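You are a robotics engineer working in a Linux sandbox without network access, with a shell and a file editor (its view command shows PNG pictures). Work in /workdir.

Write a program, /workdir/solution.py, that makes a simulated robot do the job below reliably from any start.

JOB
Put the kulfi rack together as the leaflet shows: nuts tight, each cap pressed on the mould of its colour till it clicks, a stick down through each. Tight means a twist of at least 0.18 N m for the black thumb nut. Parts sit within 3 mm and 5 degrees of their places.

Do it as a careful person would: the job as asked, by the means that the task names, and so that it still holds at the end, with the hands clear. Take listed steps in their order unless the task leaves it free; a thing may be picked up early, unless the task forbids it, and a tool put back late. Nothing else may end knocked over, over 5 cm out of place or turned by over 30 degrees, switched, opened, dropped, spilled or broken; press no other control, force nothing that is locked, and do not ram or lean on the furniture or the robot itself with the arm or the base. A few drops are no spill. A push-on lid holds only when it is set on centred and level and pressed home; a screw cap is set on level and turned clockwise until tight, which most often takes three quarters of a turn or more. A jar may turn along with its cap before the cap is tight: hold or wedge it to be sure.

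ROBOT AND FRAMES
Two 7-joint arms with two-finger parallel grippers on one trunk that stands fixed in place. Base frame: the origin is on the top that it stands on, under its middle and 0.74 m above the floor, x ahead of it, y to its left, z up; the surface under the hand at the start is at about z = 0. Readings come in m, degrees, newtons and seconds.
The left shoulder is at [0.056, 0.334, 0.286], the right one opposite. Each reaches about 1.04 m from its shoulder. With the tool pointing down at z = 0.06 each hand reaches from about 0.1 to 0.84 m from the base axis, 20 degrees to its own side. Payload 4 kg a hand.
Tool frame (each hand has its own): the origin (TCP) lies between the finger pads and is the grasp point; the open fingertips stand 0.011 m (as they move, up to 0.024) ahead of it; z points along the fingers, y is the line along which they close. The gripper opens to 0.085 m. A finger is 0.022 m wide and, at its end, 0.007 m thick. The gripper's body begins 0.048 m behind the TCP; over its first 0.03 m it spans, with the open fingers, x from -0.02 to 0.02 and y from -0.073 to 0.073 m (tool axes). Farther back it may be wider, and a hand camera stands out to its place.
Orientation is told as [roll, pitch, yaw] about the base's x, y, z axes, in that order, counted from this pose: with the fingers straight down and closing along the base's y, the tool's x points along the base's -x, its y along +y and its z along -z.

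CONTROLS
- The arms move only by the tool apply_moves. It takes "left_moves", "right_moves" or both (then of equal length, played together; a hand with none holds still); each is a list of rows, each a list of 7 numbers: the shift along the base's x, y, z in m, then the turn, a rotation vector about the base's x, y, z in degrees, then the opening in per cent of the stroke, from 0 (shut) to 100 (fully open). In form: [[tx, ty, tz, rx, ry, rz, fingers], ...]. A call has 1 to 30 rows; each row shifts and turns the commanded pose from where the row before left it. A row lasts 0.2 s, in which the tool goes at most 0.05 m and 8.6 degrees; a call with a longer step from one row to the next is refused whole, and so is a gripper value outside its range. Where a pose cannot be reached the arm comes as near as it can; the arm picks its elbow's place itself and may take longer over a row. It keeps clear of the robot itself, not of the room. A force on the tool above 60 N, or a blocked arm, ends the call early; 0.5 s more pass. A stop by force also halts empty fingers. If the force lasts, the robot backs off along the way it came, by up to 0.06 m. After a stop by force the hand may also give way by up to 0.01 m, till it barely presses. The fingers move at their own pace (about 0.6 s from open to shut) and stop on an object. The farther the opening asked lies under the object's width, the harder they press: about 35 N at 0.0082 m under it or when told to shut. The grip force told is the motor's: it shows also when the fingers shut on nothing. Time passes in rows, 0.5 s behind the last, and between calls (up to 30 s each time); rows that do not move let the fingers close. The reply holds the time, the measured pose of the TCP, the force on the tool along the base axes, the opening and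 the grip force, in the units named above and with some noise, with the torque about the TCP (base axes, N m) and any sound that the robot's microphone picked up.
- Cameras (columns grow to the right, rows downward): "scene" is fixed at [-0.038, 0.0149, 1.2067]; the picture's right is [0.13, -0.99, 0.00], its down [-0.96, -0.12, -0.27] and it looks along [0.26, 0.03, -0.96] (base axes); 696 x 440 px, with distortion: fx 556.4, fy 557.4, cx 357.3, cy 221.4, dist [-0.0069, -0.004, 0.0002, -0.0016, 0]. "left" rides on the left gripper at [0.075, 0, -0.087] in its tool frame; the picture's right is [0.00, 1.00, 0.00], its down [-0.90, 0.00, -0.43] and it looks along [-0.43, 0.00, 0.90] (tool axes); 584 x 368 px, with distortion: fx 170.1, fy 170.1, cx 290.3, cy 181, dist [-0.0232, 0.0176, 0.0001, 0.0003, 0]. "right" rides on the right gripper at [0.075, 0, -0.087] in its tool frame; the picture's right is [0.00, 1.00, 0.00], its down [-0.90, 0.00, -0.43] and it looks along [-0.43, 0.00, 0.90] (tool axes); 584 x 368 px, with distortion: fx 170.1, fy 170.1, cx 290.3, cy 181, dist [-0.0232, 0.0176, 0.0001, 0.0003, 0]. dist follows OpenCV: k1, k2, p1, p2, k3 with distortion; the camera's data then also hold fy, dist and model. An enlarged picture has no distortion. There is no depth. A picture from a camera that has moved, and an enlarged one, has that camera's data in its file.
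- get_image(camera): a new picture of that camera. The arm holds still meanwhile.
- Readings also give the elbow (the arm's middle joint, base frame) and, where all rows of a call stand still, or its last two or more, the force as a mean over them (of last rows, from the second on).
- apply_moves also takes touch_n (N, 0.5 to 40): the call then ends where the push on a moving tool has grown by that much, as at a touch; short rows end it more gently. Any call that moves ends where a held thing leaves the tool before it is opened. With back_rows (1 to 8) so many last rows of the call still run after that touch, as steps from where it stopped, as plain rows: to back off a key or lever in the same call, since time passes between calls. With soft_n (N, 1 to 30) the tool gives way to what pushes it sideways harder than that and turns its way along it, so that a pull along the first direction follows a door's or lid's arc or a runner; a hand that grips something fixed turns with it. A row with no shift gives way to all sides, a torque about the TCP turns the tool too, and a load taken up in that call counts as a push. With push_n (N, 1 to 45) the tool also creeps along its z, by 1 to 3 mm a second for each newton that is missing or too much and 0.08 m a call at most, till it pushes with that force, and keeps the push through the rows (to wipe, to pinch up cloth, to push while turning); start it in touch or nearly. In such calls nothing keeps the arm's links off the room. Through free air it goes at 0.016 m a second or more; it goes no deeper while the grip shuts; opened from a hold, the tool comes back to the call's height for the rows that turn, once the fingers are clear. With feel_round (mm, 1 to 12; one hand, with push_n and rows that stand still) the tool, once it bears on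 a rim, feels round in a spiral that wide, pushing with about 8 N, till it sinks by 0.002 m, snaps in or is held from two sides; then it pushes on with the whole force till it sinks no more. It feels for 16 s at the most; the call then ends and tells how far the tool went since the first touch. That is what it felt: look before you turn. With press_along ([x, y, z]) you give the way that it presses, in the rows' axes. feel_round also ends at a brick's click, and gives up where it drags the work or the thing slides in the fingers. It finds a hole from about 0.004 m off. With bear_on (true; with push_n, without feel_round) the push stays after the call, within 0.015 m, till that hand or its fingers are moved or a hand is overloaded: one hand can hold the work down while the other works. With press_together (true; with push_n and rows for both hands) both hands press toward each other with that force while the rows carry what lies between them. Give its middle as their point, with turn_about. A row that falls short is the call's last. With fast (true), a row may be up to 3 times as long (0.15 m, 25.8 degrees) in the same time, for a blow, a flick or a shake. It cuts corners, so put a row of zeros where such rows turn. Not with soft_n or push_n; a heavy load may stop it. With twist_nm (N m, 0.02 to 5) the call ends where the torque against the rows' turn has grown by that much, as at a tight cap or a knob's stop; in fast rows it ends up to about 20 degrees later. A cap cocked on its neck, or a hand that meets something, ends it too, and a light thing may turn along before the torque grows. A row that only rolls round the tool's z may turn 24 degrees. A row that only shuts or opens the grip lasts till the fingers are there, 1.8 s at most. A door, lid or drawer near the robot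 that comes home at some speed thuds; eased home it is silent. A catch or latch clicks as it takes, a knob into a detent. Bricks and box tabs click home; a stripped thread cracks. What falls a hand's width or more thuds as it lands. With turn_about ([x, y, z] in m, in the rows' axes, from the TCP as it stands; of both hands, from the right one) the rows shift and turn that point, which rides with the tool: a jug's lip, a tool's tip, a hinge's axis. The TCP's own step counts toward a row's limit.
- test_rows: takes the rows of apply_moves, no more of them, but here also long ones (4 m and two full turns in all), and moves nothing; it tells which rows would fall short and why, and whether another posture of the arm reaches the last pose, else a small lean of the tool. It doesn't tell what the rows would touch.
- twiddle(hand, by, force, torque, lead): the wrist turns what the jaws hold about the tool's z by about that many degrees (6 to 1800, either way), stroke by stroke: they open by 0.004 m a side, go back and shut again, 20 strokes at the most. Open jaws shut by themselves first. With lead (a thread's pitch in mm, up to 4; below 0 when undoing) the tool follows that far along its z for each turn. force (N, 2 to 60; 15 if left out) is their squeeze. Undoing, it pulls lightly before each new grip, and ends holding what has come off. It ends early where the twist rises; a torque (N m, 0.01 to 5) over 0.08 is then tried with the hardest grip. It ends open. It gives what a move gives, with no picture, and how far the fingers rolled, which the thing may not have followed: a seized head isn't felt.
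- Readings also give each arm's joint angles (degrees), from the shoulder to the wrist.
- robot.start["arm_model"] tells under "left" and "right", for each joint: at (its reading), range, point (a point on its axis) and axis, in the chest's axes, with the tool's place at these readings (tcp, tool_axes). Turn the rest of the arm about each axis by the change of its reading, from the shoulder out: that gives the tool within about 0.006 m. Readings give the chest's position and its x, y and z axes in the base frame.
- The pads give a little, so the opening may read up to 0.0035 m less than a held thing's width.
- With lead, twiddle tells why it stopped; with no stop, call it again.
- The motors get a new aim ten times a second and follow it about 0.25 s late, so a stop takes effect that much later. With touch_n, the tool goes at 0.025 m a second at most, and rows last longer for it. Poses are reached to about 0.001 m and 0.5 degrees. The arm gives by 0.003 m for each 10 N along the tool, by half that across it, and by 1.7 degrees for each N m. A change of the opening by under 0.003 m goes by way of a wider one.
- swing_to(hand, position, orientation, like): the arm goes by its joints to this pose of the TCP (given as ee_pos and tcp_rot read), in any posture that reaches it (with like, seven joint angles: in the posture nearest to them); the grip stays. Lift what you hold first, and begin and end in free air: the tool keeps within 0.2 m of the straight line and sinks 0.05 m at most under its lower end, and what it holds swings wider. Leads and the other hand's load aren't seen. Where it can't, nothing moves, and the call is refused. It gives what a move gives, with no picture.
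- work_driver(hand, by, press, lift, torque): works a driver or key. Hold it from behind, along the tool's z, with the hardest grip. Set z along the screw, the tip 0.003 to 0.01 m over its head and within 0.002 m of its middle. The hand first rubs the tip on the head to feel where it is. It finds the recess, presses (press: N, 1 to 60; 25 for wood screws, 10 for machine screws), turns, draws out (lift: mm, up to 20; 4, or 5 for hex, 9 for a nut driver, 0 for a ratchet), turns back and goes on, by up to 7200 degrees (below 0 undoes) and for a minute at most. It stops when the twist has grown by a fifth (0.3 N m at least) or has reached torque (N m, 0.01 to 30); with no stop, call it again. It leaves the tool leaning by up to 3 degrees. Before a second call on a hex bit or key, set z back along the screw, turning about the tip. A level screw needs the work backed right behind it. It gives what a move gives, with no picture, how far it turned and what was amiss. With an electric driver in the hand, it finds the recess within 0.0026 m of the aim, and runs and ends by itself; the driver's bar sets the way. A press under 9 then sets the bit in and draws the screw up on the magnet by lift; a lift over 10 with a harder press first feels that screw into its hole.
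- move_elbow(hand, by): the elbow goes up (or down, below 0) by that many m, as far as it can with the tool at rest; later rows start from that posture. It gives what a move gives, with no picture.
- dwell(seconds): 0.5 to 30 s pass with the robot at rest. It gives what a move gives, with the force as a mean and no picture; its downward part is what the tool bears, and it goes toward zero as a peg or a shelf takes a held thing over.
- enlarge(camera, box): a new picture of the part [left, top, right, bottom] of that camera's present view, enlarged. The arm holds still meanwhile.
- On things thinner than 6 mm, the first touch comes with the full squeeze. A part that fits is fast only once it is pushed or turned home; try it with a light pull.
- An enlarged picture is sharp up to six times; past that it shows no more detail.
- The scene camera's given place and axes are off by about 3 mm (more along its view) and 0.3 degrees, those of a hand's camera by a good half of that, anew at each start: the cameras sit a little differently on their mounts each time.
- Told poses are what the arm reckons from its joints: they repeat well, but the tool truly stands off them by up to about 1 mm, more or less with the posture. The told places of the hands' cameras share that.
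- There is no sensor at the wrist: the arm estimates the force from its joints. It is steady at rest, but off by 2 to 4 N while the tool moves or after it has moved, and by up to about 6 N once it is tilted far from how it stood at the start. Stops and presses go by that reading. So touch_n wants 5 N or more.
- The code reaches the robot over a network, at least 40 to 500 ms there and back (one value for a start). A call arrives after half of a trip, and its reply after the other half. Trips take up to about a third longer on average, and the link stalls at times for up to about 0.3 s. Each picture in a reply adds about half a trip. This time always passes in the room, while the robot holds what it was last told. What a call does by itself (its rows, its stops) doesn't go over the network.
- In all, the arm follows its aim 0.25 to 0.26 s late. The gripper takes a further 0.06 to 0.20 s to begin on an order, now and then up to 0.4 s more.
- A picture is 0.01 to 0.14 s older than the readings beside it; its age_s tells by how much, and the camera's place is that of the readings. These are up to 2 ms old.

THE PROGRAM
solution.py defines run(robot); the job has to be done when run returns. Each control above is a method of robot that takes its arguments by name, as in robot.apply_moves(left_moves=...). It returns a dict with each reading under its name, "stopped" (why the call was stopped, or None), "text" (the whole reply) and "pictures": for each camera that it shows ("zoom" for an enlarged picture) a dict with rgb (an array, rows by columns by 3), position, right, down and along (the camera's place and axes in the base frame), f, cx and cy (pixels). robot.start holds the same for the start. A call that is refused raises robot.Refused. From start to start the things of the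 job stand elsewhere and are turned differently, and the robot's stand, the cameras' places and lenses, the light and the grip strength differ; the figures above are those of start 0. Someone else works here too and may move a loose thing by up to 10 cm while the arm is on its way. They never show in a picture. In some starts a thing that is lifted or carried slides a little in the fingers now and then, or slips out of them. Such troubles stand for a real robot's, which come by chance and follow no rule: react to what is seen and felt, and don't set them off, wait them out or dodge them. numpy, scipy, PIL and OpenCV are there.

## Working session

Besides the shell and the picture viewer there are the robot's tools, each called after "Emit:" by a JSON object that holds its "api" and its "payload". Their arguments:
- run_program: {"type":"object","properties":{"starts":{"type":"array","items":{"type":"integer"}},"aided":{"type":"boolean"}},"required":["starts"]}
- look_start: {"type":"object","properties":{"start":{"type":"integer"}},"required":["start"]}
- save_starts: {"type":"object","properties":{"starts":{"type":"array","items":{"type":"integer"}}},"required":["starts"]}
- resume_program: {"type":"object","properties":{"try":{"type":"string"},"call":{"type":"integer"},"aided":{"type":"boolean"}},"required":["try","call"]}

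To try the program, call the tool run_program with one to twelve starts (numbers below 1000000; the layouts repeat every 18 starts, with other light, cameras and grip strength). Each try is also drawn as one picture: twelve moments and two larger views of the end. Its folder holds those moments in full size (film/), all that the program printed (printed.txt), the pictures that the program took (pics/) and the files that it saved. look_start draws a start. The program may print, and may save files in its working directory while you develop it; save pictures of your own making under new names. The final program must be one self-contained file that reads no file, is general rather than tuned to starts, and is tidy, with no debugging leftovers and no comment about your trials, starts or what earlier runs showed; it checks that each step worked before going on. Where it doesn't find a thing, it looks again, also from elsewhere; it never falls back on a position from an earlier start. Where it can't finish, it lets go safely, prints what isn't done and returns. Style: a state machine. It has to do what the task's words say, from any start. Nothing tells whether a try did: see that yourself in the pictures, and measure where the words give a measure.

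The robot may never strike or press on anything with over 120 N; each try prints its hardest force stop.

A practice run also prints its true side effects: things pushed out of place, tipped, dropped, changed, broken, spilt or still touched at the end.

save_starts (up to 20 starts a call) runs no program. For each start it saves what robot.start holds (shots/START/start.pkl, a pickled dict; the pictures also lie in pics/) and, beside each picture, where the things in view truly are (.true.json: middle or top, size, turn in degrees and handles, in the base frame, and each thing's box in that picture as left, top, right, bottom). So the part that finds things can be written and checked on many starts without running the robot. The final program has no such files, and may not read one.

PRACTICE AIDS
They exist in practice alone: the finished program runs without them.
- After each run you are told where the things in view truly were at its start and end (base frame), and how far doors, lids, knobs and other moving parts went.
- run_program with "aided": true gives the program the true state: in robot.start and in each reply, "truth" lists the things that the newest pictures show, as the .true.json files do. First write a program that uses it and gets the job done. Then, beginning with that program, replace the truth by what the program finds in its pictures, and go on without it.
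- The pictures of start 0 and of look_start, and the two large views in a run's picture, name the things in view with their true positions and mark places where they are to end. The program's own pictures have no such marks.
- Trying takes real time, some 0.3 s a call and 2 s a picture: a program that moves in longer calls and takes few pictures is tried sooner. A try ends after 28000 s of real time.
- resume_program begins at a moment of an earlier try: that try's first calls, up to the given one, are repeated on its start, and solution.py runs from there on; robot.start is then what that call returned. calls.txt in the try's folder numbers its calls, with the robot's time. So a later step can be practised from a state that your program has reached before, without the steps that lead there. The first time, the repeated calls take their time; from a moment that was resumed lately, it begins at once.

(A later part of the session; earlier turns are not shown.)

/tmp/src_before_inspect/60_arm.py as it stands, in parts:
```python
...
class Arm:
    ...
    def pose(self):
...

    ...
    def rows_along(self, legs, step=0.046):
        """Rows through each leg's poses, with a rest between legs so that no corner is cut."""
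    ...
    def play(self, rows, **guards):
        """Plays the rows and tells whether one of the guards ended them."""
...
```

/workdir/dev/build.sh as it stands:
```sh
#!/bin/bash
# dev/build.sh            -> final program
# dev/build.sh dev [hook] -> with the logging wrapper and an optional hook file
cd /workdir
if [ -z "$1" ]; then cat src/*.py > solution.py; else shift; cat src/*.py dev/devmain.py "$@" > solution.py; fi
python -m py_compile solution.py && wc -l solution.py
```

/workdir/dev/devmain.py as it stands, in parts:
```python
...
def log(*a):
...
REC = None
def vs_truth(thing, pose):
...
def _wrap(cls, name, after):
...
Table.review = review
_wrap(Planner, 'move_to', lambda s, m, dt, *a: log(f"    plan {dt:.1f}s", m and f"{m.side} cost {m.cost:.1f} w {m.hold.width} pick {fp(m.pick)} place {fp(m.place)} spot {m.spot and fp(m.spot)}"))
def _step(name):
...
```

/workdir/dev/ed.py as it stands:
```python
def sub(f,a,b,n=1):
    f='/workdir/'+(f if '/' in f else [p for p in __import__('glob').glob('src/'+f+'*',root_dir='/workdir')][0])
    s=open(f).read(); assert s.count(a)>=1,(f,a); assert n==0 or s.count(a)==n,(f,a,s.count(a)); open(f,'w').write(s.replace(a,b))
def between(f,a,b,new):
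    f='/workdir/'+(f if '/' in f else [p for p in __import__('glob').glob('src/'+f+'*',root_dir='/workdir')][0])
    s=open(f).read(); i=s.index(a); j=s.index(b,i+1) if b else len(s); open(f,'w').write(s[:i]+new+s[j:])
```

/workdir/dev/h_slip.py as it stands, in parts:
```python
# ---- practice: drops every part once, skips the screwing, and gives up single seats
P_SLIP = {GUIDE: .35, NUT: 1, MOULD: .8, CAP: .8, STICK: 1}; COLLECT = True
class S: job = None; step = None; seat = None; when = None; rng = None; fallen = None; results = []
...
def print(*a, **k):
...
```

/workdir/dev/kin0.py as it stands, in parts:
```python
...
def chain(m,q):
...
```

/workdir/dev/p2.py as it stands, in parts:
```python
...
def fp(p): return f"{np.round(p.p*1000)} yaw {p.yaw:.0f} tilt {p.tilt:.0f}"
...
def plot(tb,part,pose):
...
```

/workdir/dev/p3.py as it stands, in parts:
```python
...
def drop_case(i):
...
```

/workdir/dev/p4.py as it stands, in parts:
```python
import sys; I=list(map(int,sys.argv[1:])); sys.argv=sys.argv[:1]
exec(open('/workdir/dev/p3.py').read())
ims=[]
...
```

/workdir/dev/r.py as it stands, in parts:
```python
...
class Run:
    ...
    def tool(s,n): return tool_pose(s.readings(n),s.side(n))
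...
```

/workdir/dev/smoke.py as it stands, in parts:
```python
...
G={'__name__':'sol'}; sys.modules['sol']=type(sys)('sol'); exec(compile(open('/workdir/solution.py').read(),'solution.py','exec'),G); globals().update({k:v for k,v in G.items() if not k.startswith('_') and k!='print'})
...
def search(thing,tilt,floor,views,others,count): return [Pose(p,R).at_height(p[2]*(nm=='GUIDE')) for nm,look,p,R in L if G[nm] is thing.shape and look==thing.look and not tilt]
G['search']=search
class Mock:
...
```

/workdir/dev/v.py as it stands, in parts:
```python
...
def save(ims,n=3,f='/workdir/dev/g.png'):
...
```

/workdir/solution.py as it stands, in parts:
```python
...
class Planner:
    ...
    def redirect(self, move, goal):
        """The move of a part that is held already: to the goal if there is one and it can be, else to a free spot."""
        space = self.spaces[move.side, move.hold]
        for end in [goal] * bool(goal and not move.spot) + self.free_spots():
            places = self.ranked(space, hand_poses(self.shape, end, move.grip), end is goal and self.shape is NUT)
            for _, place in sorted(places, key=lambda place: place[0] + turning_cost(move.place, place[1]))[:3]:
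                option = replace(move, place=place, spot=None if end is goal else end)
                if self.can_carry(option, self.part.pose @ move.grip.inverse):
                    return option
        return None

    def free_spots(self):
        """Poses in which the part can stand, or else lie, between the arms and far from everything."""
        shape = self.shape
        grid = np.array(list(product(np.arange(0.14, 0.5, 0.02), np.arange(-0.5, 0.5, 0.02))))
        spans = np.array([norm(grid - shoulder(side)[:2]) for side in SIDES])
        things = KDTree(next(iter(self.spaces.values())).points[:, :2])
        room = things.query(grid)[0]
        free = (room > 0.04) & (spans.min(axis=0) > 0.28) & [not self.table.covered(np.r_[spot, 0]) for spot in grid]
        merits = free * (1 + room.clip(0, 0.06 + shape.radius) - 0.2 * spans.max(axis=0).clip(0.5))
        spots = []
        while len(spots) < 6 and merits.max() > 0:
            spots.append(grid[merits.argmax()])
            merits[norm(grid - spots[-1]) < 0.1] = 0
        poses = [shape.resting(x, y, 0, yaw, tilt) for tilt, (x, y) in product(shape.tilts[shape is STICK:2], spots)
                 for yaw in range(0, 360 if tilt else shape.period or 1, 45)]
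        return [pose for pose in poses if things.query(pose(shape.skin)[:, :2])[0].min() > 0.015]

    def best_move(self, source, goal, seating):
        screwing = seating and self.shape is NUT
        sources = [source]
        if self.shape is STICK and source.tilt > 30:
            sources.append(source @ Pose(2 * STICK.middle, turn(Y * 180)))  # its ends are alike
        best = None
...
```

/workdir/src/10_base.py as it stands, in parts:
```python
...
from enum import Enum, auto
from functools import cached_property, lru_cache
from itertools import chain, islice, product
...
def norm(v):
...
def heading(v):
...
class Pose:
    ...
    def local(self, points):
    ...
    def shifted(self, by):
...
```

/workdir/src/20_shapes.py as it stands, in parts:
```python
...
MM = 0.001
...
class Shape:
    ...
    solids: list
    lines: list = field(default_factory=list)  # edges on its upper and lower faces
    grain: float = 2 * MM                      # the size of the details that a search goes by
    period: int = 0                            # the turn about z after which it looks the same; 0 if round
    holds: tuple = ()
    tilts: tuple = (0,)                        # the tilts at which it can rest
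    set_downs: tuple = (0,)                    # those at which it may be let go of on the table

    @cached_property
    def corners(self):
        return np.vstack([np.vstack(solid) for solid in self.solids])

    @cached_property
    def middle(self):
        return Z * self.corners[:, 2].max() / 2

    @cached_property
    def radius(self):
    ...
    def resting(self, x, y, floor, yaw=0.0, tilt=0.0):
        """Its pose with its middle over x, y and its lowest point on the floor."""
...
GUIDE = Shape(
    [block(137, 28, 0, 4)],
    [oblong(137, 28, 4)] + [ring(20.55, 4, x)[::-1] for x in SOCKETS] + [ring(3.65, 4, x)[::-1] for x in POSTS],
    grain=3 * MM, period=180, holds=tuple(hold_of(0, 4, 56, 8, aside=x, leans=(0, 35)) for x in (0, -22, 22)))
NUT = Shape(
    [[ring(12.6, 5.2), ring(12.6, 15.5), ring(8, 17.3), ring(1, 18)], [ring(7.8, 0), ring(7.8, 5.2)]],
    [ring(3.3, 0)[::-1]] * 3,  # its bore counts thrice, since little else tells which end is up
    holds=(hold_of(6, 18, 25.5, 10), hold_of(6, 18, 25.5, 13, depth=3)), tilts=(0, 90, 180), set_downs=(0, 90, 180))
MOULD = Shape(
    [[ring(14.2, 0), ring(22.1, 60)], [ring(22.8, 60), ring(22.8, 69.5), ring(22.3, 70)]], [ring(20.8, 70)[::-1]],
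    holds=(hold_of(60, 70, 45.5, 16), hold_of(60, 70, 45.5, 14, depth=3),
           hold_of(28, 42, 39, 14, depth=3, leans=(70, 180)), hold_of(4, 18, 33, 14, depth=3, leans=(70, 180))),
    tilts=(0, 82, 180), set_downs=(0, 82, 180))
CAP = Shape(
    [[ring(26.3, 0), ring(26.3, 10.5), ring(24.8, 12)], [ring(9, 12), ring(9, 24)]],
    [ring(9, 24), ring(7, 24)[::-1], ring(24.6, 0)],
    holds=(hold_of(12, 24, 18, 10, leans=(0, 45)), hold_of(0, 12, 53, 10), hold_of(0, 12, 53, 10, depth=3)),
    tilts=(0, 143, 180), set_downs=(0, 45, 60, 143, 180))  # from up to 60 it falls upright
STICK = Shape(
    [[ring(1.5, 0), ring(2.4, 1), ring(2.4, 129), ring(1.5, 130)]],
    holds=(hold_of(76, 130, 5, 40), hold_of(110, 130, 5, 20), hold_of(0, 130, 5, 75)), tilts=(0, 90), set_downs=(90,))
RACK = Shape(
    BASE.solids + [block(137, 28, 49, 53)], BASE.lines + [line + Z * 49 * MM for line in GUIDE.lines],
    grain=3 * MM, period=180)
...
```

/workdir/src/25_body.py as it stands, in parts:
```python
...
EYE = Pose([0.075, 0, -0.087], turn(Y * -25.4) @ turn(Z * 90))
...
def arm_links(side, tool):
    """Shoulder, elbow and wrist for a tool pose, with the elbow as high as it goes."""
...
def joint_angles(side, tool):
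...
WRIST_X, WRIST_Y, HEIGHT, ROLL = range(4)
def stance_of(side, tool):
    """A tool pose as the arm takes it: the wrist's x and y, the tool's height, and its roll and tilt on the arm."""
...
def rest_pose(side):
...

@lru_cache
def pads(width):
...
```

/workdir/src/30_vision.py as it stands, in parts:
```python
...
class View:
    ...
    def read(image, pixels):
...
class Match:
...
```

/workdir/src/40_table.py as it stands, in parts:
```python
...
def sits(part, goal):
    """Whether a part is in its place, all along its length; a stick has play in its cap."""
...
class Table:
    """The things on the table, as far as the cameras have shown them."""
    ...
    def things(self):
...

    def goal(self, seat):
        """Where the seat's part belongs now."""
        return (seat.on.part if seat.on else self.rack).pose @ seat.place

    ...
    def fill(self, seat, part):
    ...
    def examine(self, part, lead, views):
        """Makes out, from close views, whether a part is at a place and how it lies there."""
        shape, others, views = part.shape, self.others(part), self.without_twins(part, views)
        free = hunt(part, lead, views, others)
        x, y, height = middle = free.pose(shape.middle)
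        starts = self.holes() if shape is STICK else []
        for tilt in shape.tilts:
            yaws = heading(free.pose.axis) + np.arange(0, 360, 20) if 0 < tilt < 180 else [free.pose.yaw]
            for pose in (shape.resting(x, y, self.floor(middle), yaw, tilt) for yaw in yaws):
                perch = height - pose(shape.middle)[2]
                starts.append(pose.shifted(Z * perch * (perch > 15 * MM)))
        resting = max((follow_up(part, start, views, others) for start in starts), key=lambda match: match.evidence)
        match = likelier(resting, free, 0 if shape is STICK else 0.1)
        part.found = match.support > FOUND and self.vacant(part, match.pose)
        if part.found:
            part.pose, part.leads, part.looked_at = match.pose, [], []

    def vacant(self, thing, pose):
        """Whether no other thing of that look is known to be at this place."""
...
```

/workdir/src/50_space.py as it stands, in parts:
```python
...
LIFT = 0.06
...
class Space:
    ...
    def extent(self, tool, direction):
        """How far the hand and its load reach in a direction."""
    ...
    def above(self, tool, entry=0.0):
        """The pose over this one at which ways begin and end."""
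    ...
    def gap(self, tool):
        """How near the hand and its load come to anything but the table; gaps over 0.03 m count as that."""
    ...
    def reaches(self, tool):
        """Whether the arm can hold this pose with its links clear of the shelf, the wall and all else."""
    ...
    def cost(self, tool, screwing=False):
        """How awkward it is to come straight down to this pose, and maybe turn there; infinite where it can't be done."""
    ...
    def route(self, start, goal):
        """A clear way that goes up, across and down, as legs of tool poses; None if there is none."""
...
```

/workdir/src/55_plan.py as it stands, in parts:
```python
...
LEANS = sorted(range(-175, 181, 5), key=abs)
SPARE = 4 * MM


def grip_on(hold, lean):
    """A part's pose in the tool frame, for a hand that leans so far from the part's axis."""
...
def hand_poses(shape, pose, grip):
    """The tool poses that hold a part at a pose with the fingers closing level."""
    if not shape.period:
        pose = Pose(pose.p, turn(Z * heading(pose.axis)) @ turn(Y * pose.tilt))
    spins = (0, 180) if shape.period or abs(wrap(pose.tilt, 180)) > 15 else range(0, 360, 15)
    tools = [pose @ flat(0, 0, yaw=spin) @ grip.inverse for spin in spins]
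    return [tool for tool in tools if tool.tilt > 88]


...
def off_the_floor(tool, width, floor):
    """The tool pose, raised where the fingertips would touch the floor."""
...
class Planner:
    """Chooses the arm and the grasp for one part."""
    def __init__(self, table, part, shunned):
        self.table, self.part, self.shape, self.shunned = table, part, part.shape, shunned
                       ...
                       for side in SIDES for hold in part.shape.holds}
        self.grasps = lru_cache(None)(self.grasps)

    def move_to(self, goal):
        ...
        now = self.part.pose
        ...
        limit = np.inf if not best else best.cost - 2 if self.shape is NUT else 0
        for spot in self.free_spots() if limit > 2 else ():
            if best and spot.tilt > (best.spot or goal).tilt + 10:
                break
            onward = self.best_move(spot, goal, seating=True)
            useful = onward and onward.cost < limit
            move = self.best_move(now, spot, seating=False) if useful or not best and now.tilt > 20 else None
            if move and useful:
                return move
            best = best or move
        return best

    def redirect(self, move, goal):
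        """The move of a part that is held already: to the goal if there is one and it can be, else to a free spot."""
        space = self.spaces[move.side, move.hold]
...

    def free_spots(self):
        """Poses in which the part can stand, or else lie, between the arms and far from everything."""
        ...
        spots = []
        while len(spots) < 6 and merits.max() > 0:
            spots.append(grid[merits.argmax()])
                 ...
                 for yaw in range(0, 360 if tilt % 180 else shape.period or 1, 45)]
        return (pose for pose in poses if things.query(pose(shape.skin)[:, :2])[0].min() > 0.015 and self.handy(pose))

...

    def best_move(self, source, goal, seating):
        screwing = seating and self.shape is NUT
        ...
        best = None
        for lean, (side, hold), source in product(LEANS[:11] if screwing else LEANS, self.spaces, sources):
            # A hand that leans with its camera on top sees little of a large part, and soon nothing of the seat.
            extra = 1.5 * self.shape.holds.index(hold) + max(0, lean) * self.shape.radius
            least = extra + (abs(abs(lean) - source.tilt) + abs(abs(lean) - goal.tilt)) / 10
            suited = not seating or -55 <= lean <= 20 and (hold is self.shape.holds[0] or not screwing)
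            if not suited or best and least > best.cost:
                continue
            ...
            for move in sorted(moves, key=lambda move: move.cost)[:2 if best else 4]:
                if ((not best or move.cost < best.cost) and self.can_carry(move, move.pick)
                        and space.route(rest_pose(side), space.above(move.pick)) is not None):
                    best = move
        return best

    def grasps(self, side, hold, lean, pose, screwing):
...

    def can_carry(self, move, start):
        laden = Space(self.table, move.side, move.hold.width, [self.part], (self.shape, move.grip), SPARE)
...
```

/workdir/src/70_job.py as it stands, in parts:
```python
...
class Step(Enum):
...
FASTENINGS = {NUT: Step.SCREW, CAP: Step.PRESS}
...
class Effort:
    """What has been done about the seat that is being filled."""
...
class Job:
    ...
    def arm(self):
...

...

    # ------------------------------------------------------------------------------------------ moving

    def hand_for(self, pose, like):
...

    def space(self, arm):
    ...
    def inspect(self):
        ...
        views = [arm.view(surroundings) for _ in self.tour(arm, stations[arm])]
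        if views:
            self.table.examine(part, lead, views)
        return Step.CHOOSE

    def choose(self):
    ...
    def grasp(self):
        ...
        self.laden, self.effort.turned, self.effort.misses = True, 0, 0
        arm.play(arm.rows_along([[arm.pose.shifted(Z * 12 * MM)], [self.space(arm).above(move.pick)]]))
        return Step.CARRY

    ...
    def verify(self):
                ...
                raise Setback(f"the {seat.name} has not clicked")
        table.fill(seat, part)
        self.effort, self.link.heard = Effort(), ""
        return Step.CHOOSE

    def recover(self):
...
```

```bash
cd /workdir && cat > /tmp/e.py <<'EOF'
exec(open('/workdir/dev/ed.py').read())
between('55','''            onward = self.best_move(spot, goal, seating=True)
            useful''','''        return best

    def redirect(''','''            move = self.best_move(now, spot, seating=False)
            onward = move and self.best_move(spot, goal, seating=True)
            if onward and onward.cost < limit:
                return move
            elsewhere = norm(spot(self.shape.middle) - self.part.middle) > 0.05
            if spot.tilt < now.tilt - 30 or now.tilt > 20 and elsewhere:
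                best = best or move
''')
# hook: no collection any more, truth only
sub('dev/h_slip.py','COLLECT = True','COLLECT = False')
sub('dev/h_slip.py',"P_SLIP = {GUIDE: .35, NUT: 1, MOULD: .8, CAP: .8, STICK: 1}","P_SLIP = {GUIDE: .8, NUT: .8, MOULD: .5, CAP: .6, STICK: 1}")
EOF
python /tmp/e.py
export OMP_NUM_THREADS=1; L="23 6 17 28 54 63 72 37 48 66 76 3 43 51"; (timeout 570 python dev/p3.py 0 $L > /tmp/a.txt 2>&1 &  timeout 570 python dev/p3.py 1 $L > /tmp/b.txt 2>&1; wait); cat /tmp/a.txt /tmp/b.txt | sort -k2,2 -k1n
```

```text
6 CAP [273  44  12] t180  r-155:25/12c7>t143 l100:43/55c20>t45 l-25:20/25c6 80s
17 CAP [232 175  15] t145  r-145:0/2c4>t143 l100:43/55c18>t45 r10:35/10c6 92s
28 CAP [198  23  12] t180  l-170:10/27c6>t143 r100:43/55c18>t45 l20:25/20c8 45s
54 CAP [359 -76  23] t120  r125:5/65c20>t60 r-45:15/45c9 11s
63 CAP [306 -82  12] t180  l-145:35/2c9>t143 r100:43/55c18>t45 l10:35/10c6 93s
72 CAP [299 -47  15] t144  r105:39/60c20>t45 r-30:15/30c7 13s
3 MOULD [507 241  19] t81  l-65:16/65c15>t0 r0:0/0c0 3s
43 MOULD [464 -21  19] t82  r85:3/85c23>t0 l0:0/0c2 4s
51 MOULD [169  -3  19] t81  r75:6/75c16>t0 l0:0/0c1 6s
23 NUT [ 410 -193    9] t180  r-175:5/5c2>t180 l-175:5/5c2>t180 l-175:5/5c2>t180 l-175:5/5c2>t180 l-175:5/5c2>t180 LOOP 152s
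37 STICK [ 292 -192    2] t90  l-90:0/0c2>t90 r-40:50/40c12 15s
48 STICK [ 304 -270    8] t84  l-70:26/20c10>t90 r-35:55/35c13 25s
66 STICK [ 278 -202    3] t93  l-90:3/0c4>t90 r-40:50/40c12 37s
76 STICK [ 381 -328   36] t64  NONE 11s
```

```bash
cd /workdir && python - <<'EOF'
exec(open('/workdir/dev/ed.py').read())
sub('55','tool.tilt > 88]','180 - tool.tilt < WIDEST_LEAN]')
sub('55','''SPARE = 4 * MM
''','''WIDEST_LEAN = 67  # of the hand from upright
SPARE = 4 * MM
''')
EOF
cat > /tmp/d.py <<'EOF'
import sys; sys.argv=sys.argv[:1]
exec(open('/workdir/dev/p3.py').read())
tb,seat,part=drop_case(23)
P=Planner(tb,part,[]); spots=list(P.free_spots())
for s in spots:
    if s.tilt>100: print(fp(s),[(sd[0],NUT.holds.index(h),l,len(g)) for (sd,h) in P.spaces for l in LEANS if 110<abs(l)<145 and (g:=P.grasps(sd,h,l,s,False))])
    elif s.tilt>10:
        o=[(sd[0],NUT.holds.index(h),l) for (sd,h) in P.spaces for l in LEANS if 125<abs(l)<145 and P.grasps(sd,h,l,s,False)]
        if o: print(fp(s),' '.join(f'{a}{b}:{c}' for a,b,c in o if not b))
save([plot(tb,part,part.pose)])
EOF
OMP_NUM_THREADS=1 python /tmp/d.py | cut -c1-330; grep -h "plan.*w 0.0455.*spot None" runs/031*/log.txt | grep -o "tilt [0-9.]* spot" | sort | uniq -c
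```

```text
[ 400.  -229.    12.6] yaw 90.0 tilt 90.0 r0:-130
[ 466.4 -386.4   12.6] yaw 135.0 tilt 90.0 r0:-130
[ 460.  -371.    12.6] yaw -90.0 tilt 90.0 l0:130
[140. -60.  18.] yaw -0.0 tilt 180.0 [('l', 0, 135, 1), ('l', 0, 140, 1), ('l', 1, 135, 1), ('l', 1, 140, 1)]
[ 400. -100.   18.] yaw -0.0 tilt 180.0 [('r', 0, 135, 1), ('r', 0, 140, 1), ('r', 1, 135, 1), ('r', 1, 140, 2)]
[460. 300.  18.] yaw -0.0 tilt 180.0 [('l', 0, 135, 4), ('l', 0, 140, 6), ('l', 1, 135, 5), ('l', 1, 140, 6), ('r', 0, -135, 1), ('r', 0, 135, 1), ('r', 0, -140, 2), ('r', 0, 140, 2), ('r', 1, -140, 2), ('r', 1, 140, 2)]
[ 400. -220.   18.] yaw -0.0 tilt 180.0 [('l', 0, 135, 1), ('l', 0, -140, 2), ('l', 0, 140, 1), ('l', 1, 135, 1), ('l', 1, -140, 1), ('l', 1, 140, 1), ('r', 0, 135, 2), ('r', 0, 140, 5), ('r', 1, 135, 2), ('r', 1, 140, 5)]
[ 460. -380.   18.] yaw -0.0 tilt 180.0 [('l', 0, -130, 1), ('l', 0, -135, 1), ('l', 0, -140, 3), ('l', 1, -130, 1), ('l', 1, -135, 1), ('l', 1, -140, 3), ('r', 0, 135, 5), ('r', 0, 140, 9), ('r', 1, 135, 4), ('r', 1, 140, 9)]
      1 tilt 109.9 spot
      1 tilt 110.0 spot
      2 tilt 115.0 spot
      1 tilt 115.1 spot
      3 tilt 120.0 spot
      2 tilt 125.0 spot
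      2 tilt 130.0 spot
      1 tilt 140.0 spot
      1 tilt 150.0 spot
      2 tilt 150.1 spot
      1 tilt 170.1 spot
     18 tilt 179.9 spot
     20 tilt 180.0 spot
```

```bash
cd /workdir && cat > /tmp/d.py <<'EOF'
import sys; sys.argv=sys.argv[:1]
exec(open('/workdir/dev/p3.py').read())
tb,seat,part=drop_case(23)
P=Planner(tb,part,[]); s=NUT.resting(.46,-.38,0,0,180); h=NUT.holds[0]; sp=P.spaces['right',h]
for l in (135,-135):
  for t in hand_poses(NUT,s,grip_on(h,l))[::2]:
    t=off_the_floor(t,h.width,0); j=arm_links('right',t)
    print(l,f"wrist dir {heading(-t.axis):.0f} camz {t(EYE.p)[2]*1e3:.0f} low {-sp.extent(t,-Z)*1e3:.0f} roll {stance_of('right',t)[ROLL]-180:.0f} q7 {joint_angles('right',t)[6]:.0f} bend {joint_angles('right',t)[5]:.0f} span {norm(j[2]-j[0]):.2f} reach {sp.reaches(t)} {sp.reaches(t.shifted(Z*LIFT))} gap {sp.gap(t)*1e3:.0f} cost {sp.cost(t):.0f}")
EOF
OMP_NUM_THREADS=1 python /tmp/d.py | cut -c1-330
```

```text
135 wrist dir -180 camz 32 low 2 roll -164 q7 9 bend 81 span 0.18 reach False False gap -17 cost inf
135 wrist dir 150 camz 32 low 2 roll 132 q7 -21 bend 64 span 0.22 reach False False gap -2 cost inf
135 wrist dir 120 camz 32 low 2 roll 92 q7 0 bend 45 span 0.33 reach True True gap 0 cost inf
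135 wrist dir 90 camz 32 low 2 roll 66 q7 21 bend 55 span 0.44 reach True True gap 0 cost inf
135 wrist dir 60 camz 32 low 2 roll 44 q7 24 bend 73 span 0.54 reach False True gap -22 cost inf
135 wrist dir 30 camz 32 low 2 roll 24 q7 16 bend 87 span 0.60 reach False False gap -46 cost inf
135 wrist dir 0 camz 32 low 2 roll 4 q7 3 bend 95 span 0.63 reach False False gap -77 cost inf
135 wrist dir -30 camz 32 low 2 roll -15 q7 -11 bend 92 span 0.62 reach False False gap -46 cost inf
135 wrist dir -60 camz 32 low 2 roll -34 q7 -21 bend 80 span 0.57 reach True True gap 30 cost 6
135 wrist dir -90 camz 32 low 2 roll -55 q7 -24 bend 63 span 0.49 reach True True gap 25 cost 6
135 wrist dir -120 camz 32 low 2 roll -79 q7 -13 bend 47 span 0.38 reach True True gap 0 cost inf
135 wrist dir -150 camz 32 low 2 roll -111 q7 15 bend 51 span 0.26 reach True False gap 7 cost inf
-135 wrist dir -0 camz 138 low 2 roll -176 q7 -177 bend 95 span 0.63 reach False False gap -77 cost inf
-135 wrist dir -30 camz 138 low 2 roll 165 q7 169 bend 92 span 0.62 reach False False gap -46 cost inf
-135 wrist dir -60 camz 138 low 2 roll 146 q7 159 bend 80 span 0.57 reach True True gap 30 cost inf
-135 wrist dir -90 camz 138 low 2 roll 125 q7 156 bend 63 span 0.49 reach True True gap 25 cost inf
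-135 wrist dir -120 camz 138 low 2 roll 101 q7 167 bend 47 span 0.38 reach True True gap 19 cost inf
-135 wrist dir -150 camz 138 low 2 roll 69 q7 -165 bend 51 span 0.26 reach True False gap 18 cost inf
-135 wrist dir -180 camz 138 low 2 roll 16 q7 -171 bend 81 span 0.18 reach False False gap -17 cost inf
-135 wrist dir 150 camz 138 low 2 roll -48 q7 159 bend 64 span 0.22 reach False False gap -2 cost inf
-135 wrist dir 120 camz 138 low 2 roll -88 q7 -180 bend 45 span 0.33 reach True True gap 0 cost inf
-135 wrist dir 90 camz 138 low 2 roll -114 q7 -159 bend 55 span 0.44 reach True True gap 0 cost inf
-135 wrist dir 60 camz 138 low 2 roll -136 q7 -156 bend 73 span 0.54 reach False True gap -22 cost inf
-135 wrist dir 30 camz 138 low 2 roll -156 q7 -164 bend 87 span 0.60 reach False False gap -46 cost inf
```

View /workdir/dev/g.png

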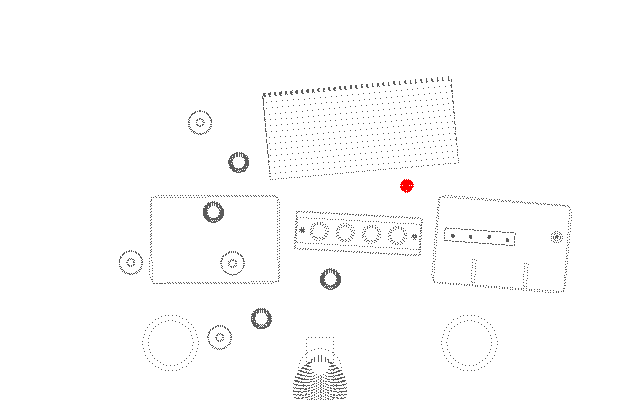

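```bash
cd /workdir && python - <<'EOF'
exec(open('/workdir/dev/ed.py').read())
between('55','''            elsewhere = norm(spot''','''        return best

    def redirect(''','''            if move and not best and (spot.tilt < now.tilt - 30 or now.tilt > 20 and self.can_right(spot)):
                best = move
''')
between('55','''        return (pose for pose in poses if things''','''    def best_move(''','''        return [pose for pose in poses if things.query(pose(shape.skin)[:, :2])[0].min() > 0.015]

    def can_right(self, pose):
        """Whether a part that lies so can be put down more upright."""
        return any(self.best_move(pose, spot, seating=False) for spot in self.free_spots if spot.tilt < pose.tilt - 30)

''')
sub('55','self.free_spots()','self.free_spots',0)
sub('55','''    def free_spots(self):''','''    @cached_property
    def free_spots(self):''')
sub('55','len(spots) < 6','len(spots) < 8')
sub('55','''            suited = not seating or -55 <= lean <= 20 and (hold is self.shape.holds[0] or not screwing)
''','''            suited = not seating or lean <= 20 and (hold is self.shape.holds[0] or not screwing)
''')
EOF
export OMP_NUM_THREADS=1; L="23 6 17 28 49 63 72 37 48 66 76 3 43 51 60 33"; (timeout 570 python dev/p3.py 0 $L > /tmp/a.txt 2>&1 &  timeout 570 python dev/p3.py 1 $L > /tmp/b.txt 2>&1; wait); cat /tmp/a.txt /tmp/b.txt | sort -k2,2 -k1n; python dev/why.py 031 37 48 66
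```

```text
6 CAP [273  44  12] t180  r-155:25/12c7>t143 l100:43/55c20>t45 l-25:20/25c6 126s
17 CAP [232 175  15] t145  r-145:0/2c4>t143 l100:43/55c18>t45 r10:35/10c6 153s
28 CAP [198  23  12] t180  l155:25/12c11>t143 l-145:2/2c3>t143 r100:43/55c18>t45 l20:25/20c8 328s
72 CAP [299 -47  15] t144  r105:39/60c20>t45 r-30:15/30c7 12s
43 MOULD [464 -21  19] t82  r-85:3/3c2>t82 r-65:17/65c13 43s
60 MOULD [ 290 -113   22] t73  r-80:7/2c5>t82 l-65:17/65c12 5s
23 NUT [ 410 -193    9] t180  r145:35/55c15>t90 l-110:20/20c8>t90 r65:25/65c16>t0 l-15:15/15c4>t0 l0:0/0c1 57s
49 NUT [ 312 -103    9] t180  l145:35/55c17>t90 r45:45/45c14>t0 l0:0/0c1 18s
48 STICK [ 304 -270    8] t84  l-70:26/20c10>t90 r-35:55/35c13 31s
76 STICK [ 381 -328   36] t64  NONE 29s
37 s25 stick for the pink cap ([291, -192, 2], 90) :: plan l159/110 | !667 the pink cap is not where it was expected 
48 s26 stick for the orange cap ([303, -270, 10], 96) :: NOPLAN | plan r178/180
66 s31 stick for the orange cap ([278, -203, 7], 86) :: plan l159/110 | !812 the rack is not where it was expected  | !819 the rack is not where it was expected  | !826 the rack is not where it was expected  | !833 the rack is not where it was expected  | !840 the rack is not where it was expected  | !847 the rack is not where it was expected  | !854 the rack is not where it was expected  | !861 the rack is not where it was expected  | !868 the rack is not where it was expected  | !875 the rack is not where it was expected  | !882 the rack is not where it was expected  
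```

```bash
cd /workdir && python - <<'EOF'
exec(open('/workdir/dev/ed.py').read())
sub('55','''            suited = not seating or lean <= 20 and (hold is self.shape.holds[0] or not screwing)
            if not suited or best and least > best.cost:
''','''            if seating and not self.seats_well(hold, lean) or best and least > best.cost:
''')
sub('55','''product(LEANS[:11] if screwing else LEANS, self.spaces, sources):
            # A hand that leans with its camera on top sees little of a large part, and soon nothing of the seat.
''','''product(LEANS, self.spaces, sources):
            # A hand that leans with its camera on top sees little of a large part.
''')
sub('55','''                if ((not best or move.cost < best.cost) and self.can_carry(move, move.pick)
                        and space.route(rest_pose(side), space.above(move.pick)) is not None):
                    best = move
        return best
''','''                better = not best or move.cost < best.cost
                if better and self.can_reach(space, move.pick) and self.can_carry(move, move.pick):
                    best = move
        return best

    def seats_well(self, hold, lean):
        """Whether a hand that holds the part so has the seat in view, and can turn a nut on it."""
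        if self.shape is NUT:
            return hold is NUT.holds[0] and -25 <= lean <= 20
        return (-55 if self.shape is STICK else -WIDEST_LEAN) <= lean <= 20
''')
sub('55','''    def can_carry(''','''    def can_reach(self, space, pick):
        return space.route(rest_pose(space.side), space.above(pick)) is not None

    def can_carry(''')
sub('55','''        self.grasps = lru_cache(None)(self.grasps)''','''        self.grasps, self.can_reach = cache(self.grasps), cache(self.can_reach)''')
sub('10','import cached_property, lru_cache','import cache, cached_property')
sub('25','@lru_cache','@cache'); sub('50','@lru_cache','@cache')
sub('55','chain([goal] * bool(goal and not move.spot), self.free_spots)','[goal] * bool(goal and not move.spot) + self.free_spots'); sub('10','chain, ','')
sub('dev/smoke.py',"G['search']=search","G['search']=search; G['hunt']=lambda thing,near,*a: Match(min(search(thing,0,0,0,0,0),key=lambda p:norm(p.p-near)+9*(not J[0].table.vacant(thing,p)),default=thing.pose),.7,100)")
EOF
dev/build.sh dev dev/h_slip.py; export OMP_NUM_THREADS=1; time python dev/smoke.py 8 2>&1 | tail -30; grep -c INSPECT /tmp/smoke/log.txt
```

```text
2048 solution.py
guide carry 42 None OK@76
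first nut carry 88 None OK@123
pink mould aim 162 None OK@198
green mould carry 210 None OK@249
orange mould carry 261 None OK@301
pink cap carry 340 None OK@376
orange cap grasp 411 None OK@452
blue cap carry 465 None OK@498
stick for the pink cap grasp 511 None OK@551
stick for the green cap carry 565 None OK@605
stick for the orange cap carry 619 None OK@659
stick for the blue cap carry 673 None OK@713
t 417.79999999998483 calls 714 cpu 68
12
real	1m7.881s
user	1m4.692s
sys	0m3.144s
```

```bash
cd /workdir && python - <<'EOF'
exec(open('/workdir/dev/ed.py').read())
sub('40','''    def goal(self, seat):''','''    def way_out(self, part):
        """The level shift that brings a fallen part out from under the guide's edge."""
        x, y, z = self.rack.pose.local(part.pose(part.shape.corners)).T / MM
        side = np.sign(y.mean()) * (abs(y.mean()) > 25 and self.rack.shape is RACK)
        return self.rack.pose.R @ Y * side * MM * (31 - side * y[(np.abs(x) < 140) & (z < 49)]).max(initial=0)

    def goal(self, seat):''')
sub('70','''        arm.play(arm.rows_along([[arm.pose.shifted(Z * 12 * MM)], [self.space(arm).above(move.pick)]]))
''','''        out = self.table.way_out(move.part)
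        if out.any():
            arm.play(arm.rows_along([[arm.pose.shifted(out + Z * MM)]], 4 * MM))
        arm.play(arm.rows_along([[arm.pose.shifted(Z * 12 * MM)], [self.space(arm).above(move.pick.shifted(out))]]))
''')
sub('70','''        if views:
            self.table.examine(part, lead, views)
        return Step.CHOOSE
''','''        if views and self.table.examine(part, lead, views):
            if part.shape not in FASTENINGS and sits(part, self.table.goal(self.seat)):
                self.tick_off(part)
        return Step.CHOOSE
''')
sub('40','''            part.pose, part.leads, part.looked_at = match.pose, [], []
''','''            part.pose, part.leads, part.looked_at = match.pose, [], []
        return part.found
''')
sub('70','''        table.fill(seat, part)
        self.effort, self.link.heard = Effort(), ""
        return Step.CHOOSE
''','''        self.tick_off(part)
        return Step.CHOOSE
''')
sub('70','''    # ------------------------------------------------------------------------------------------ moving
''','''    def tick_off(self, part):
        self.table.fill(self.seat, part)
        self.effort, self.link.heard = Effort(), ""

    # ------------------------------------------------------------------------------------------ moving
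''')
sub('dev/devmain.py','''_wrap(Planner, 'move_to',''','''_examine = Table.examine
def examine(self, part, lead, views):
    _quiet[0] += 1; t0 = time.process_time()
    try: r = _examine(self, part, lead, views)
    finally: _quiet[0] -= 1
    log(f'    #{REC.n} examine {len(views)}v lead {np.round(lead*1e3)} {time.process_time()-t0:.0f}s', f'mid {np.round(part.middle*1e3)} tilt {part.pose.tilt:.0f} {vs_truth(part, part.pose)}' if r else 'NOTHING')
    return r
Table.examine = examine
_wrap(Planner, 'move_to',''')
EOF
dev/build.sh dev dev/h_slip.py; export OMP_NUM_THREADS=1; (python dev/p1.py 0 4 12 17 6 > /tmp/a.txt 2>&1 & python dev/smoke.py 8 0.03 2>&1 | tail -8; wait); cat /tmp/a.txt
```

```text
2070 solution.py
orange mould carry 359 None OK@457
pink cap carry 513 None OK@550
orange cap grasp 585 None OK@626
blue cap carry 639 None OK@672
stick for the pink cap grasp 685 None OK@725
stick for the green cap carry 751 None OK@859
stick for the orange cap carry 873 None OK@913
t 630.6000000000064 calls 958 cpu 167
0 33s G:l5/6 N:l5/3>r0/1a210 N:r0/1a210 M:l0/0 M:l0/0 M:l0/0 M:l0/0 C:l15/5 C:r0/0 C:r0/0 C:r10/5 S:r0/0 S:r0/0 S:r0/0 S:r0/0
4 62s G:r20/8 N:r0/1a210 N:r0/0>l15/12a90 M:r0/0 M:l0/1 M:l0/0 M:l10/4 C:l0/0 C:r0/1 C:l15/4 C:l0/1 S:r0/1 S:r0/1 S:r5/2 S:r15/5
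12 37s G:l5/6 N:l0/1a210 N:l10/4>r0/1a210 M:r5/3 M:l0/1 M:r0/2 M:r0/0 C:l5/1 C:l0/0 C:l0/1 C:r0/1 S:r0/0 S:r0/0 S:r0/0 S:r0/0
17 22s G:r10/7 N:r0/3a210 N:r0/1a210 M:l0/0 M:r0/2 M:r0/1 M:l0/1 C:r15/4 C:r0/0 C:l0/1 C:r0/1 S:r0/1 S:r0/1 S:r0/1 S:r0/0
6 42s G:r30/11 N:l15/6>r0/1a210 N:r0/3a210 M:r20/6 M:r0/0 M:r0/2 M:l0/1 C:l5/1 C:l0/0 C:r0/0 C:r0/1 S:l0/2 S:r10/3 S:r10/3 S:r5/2
```

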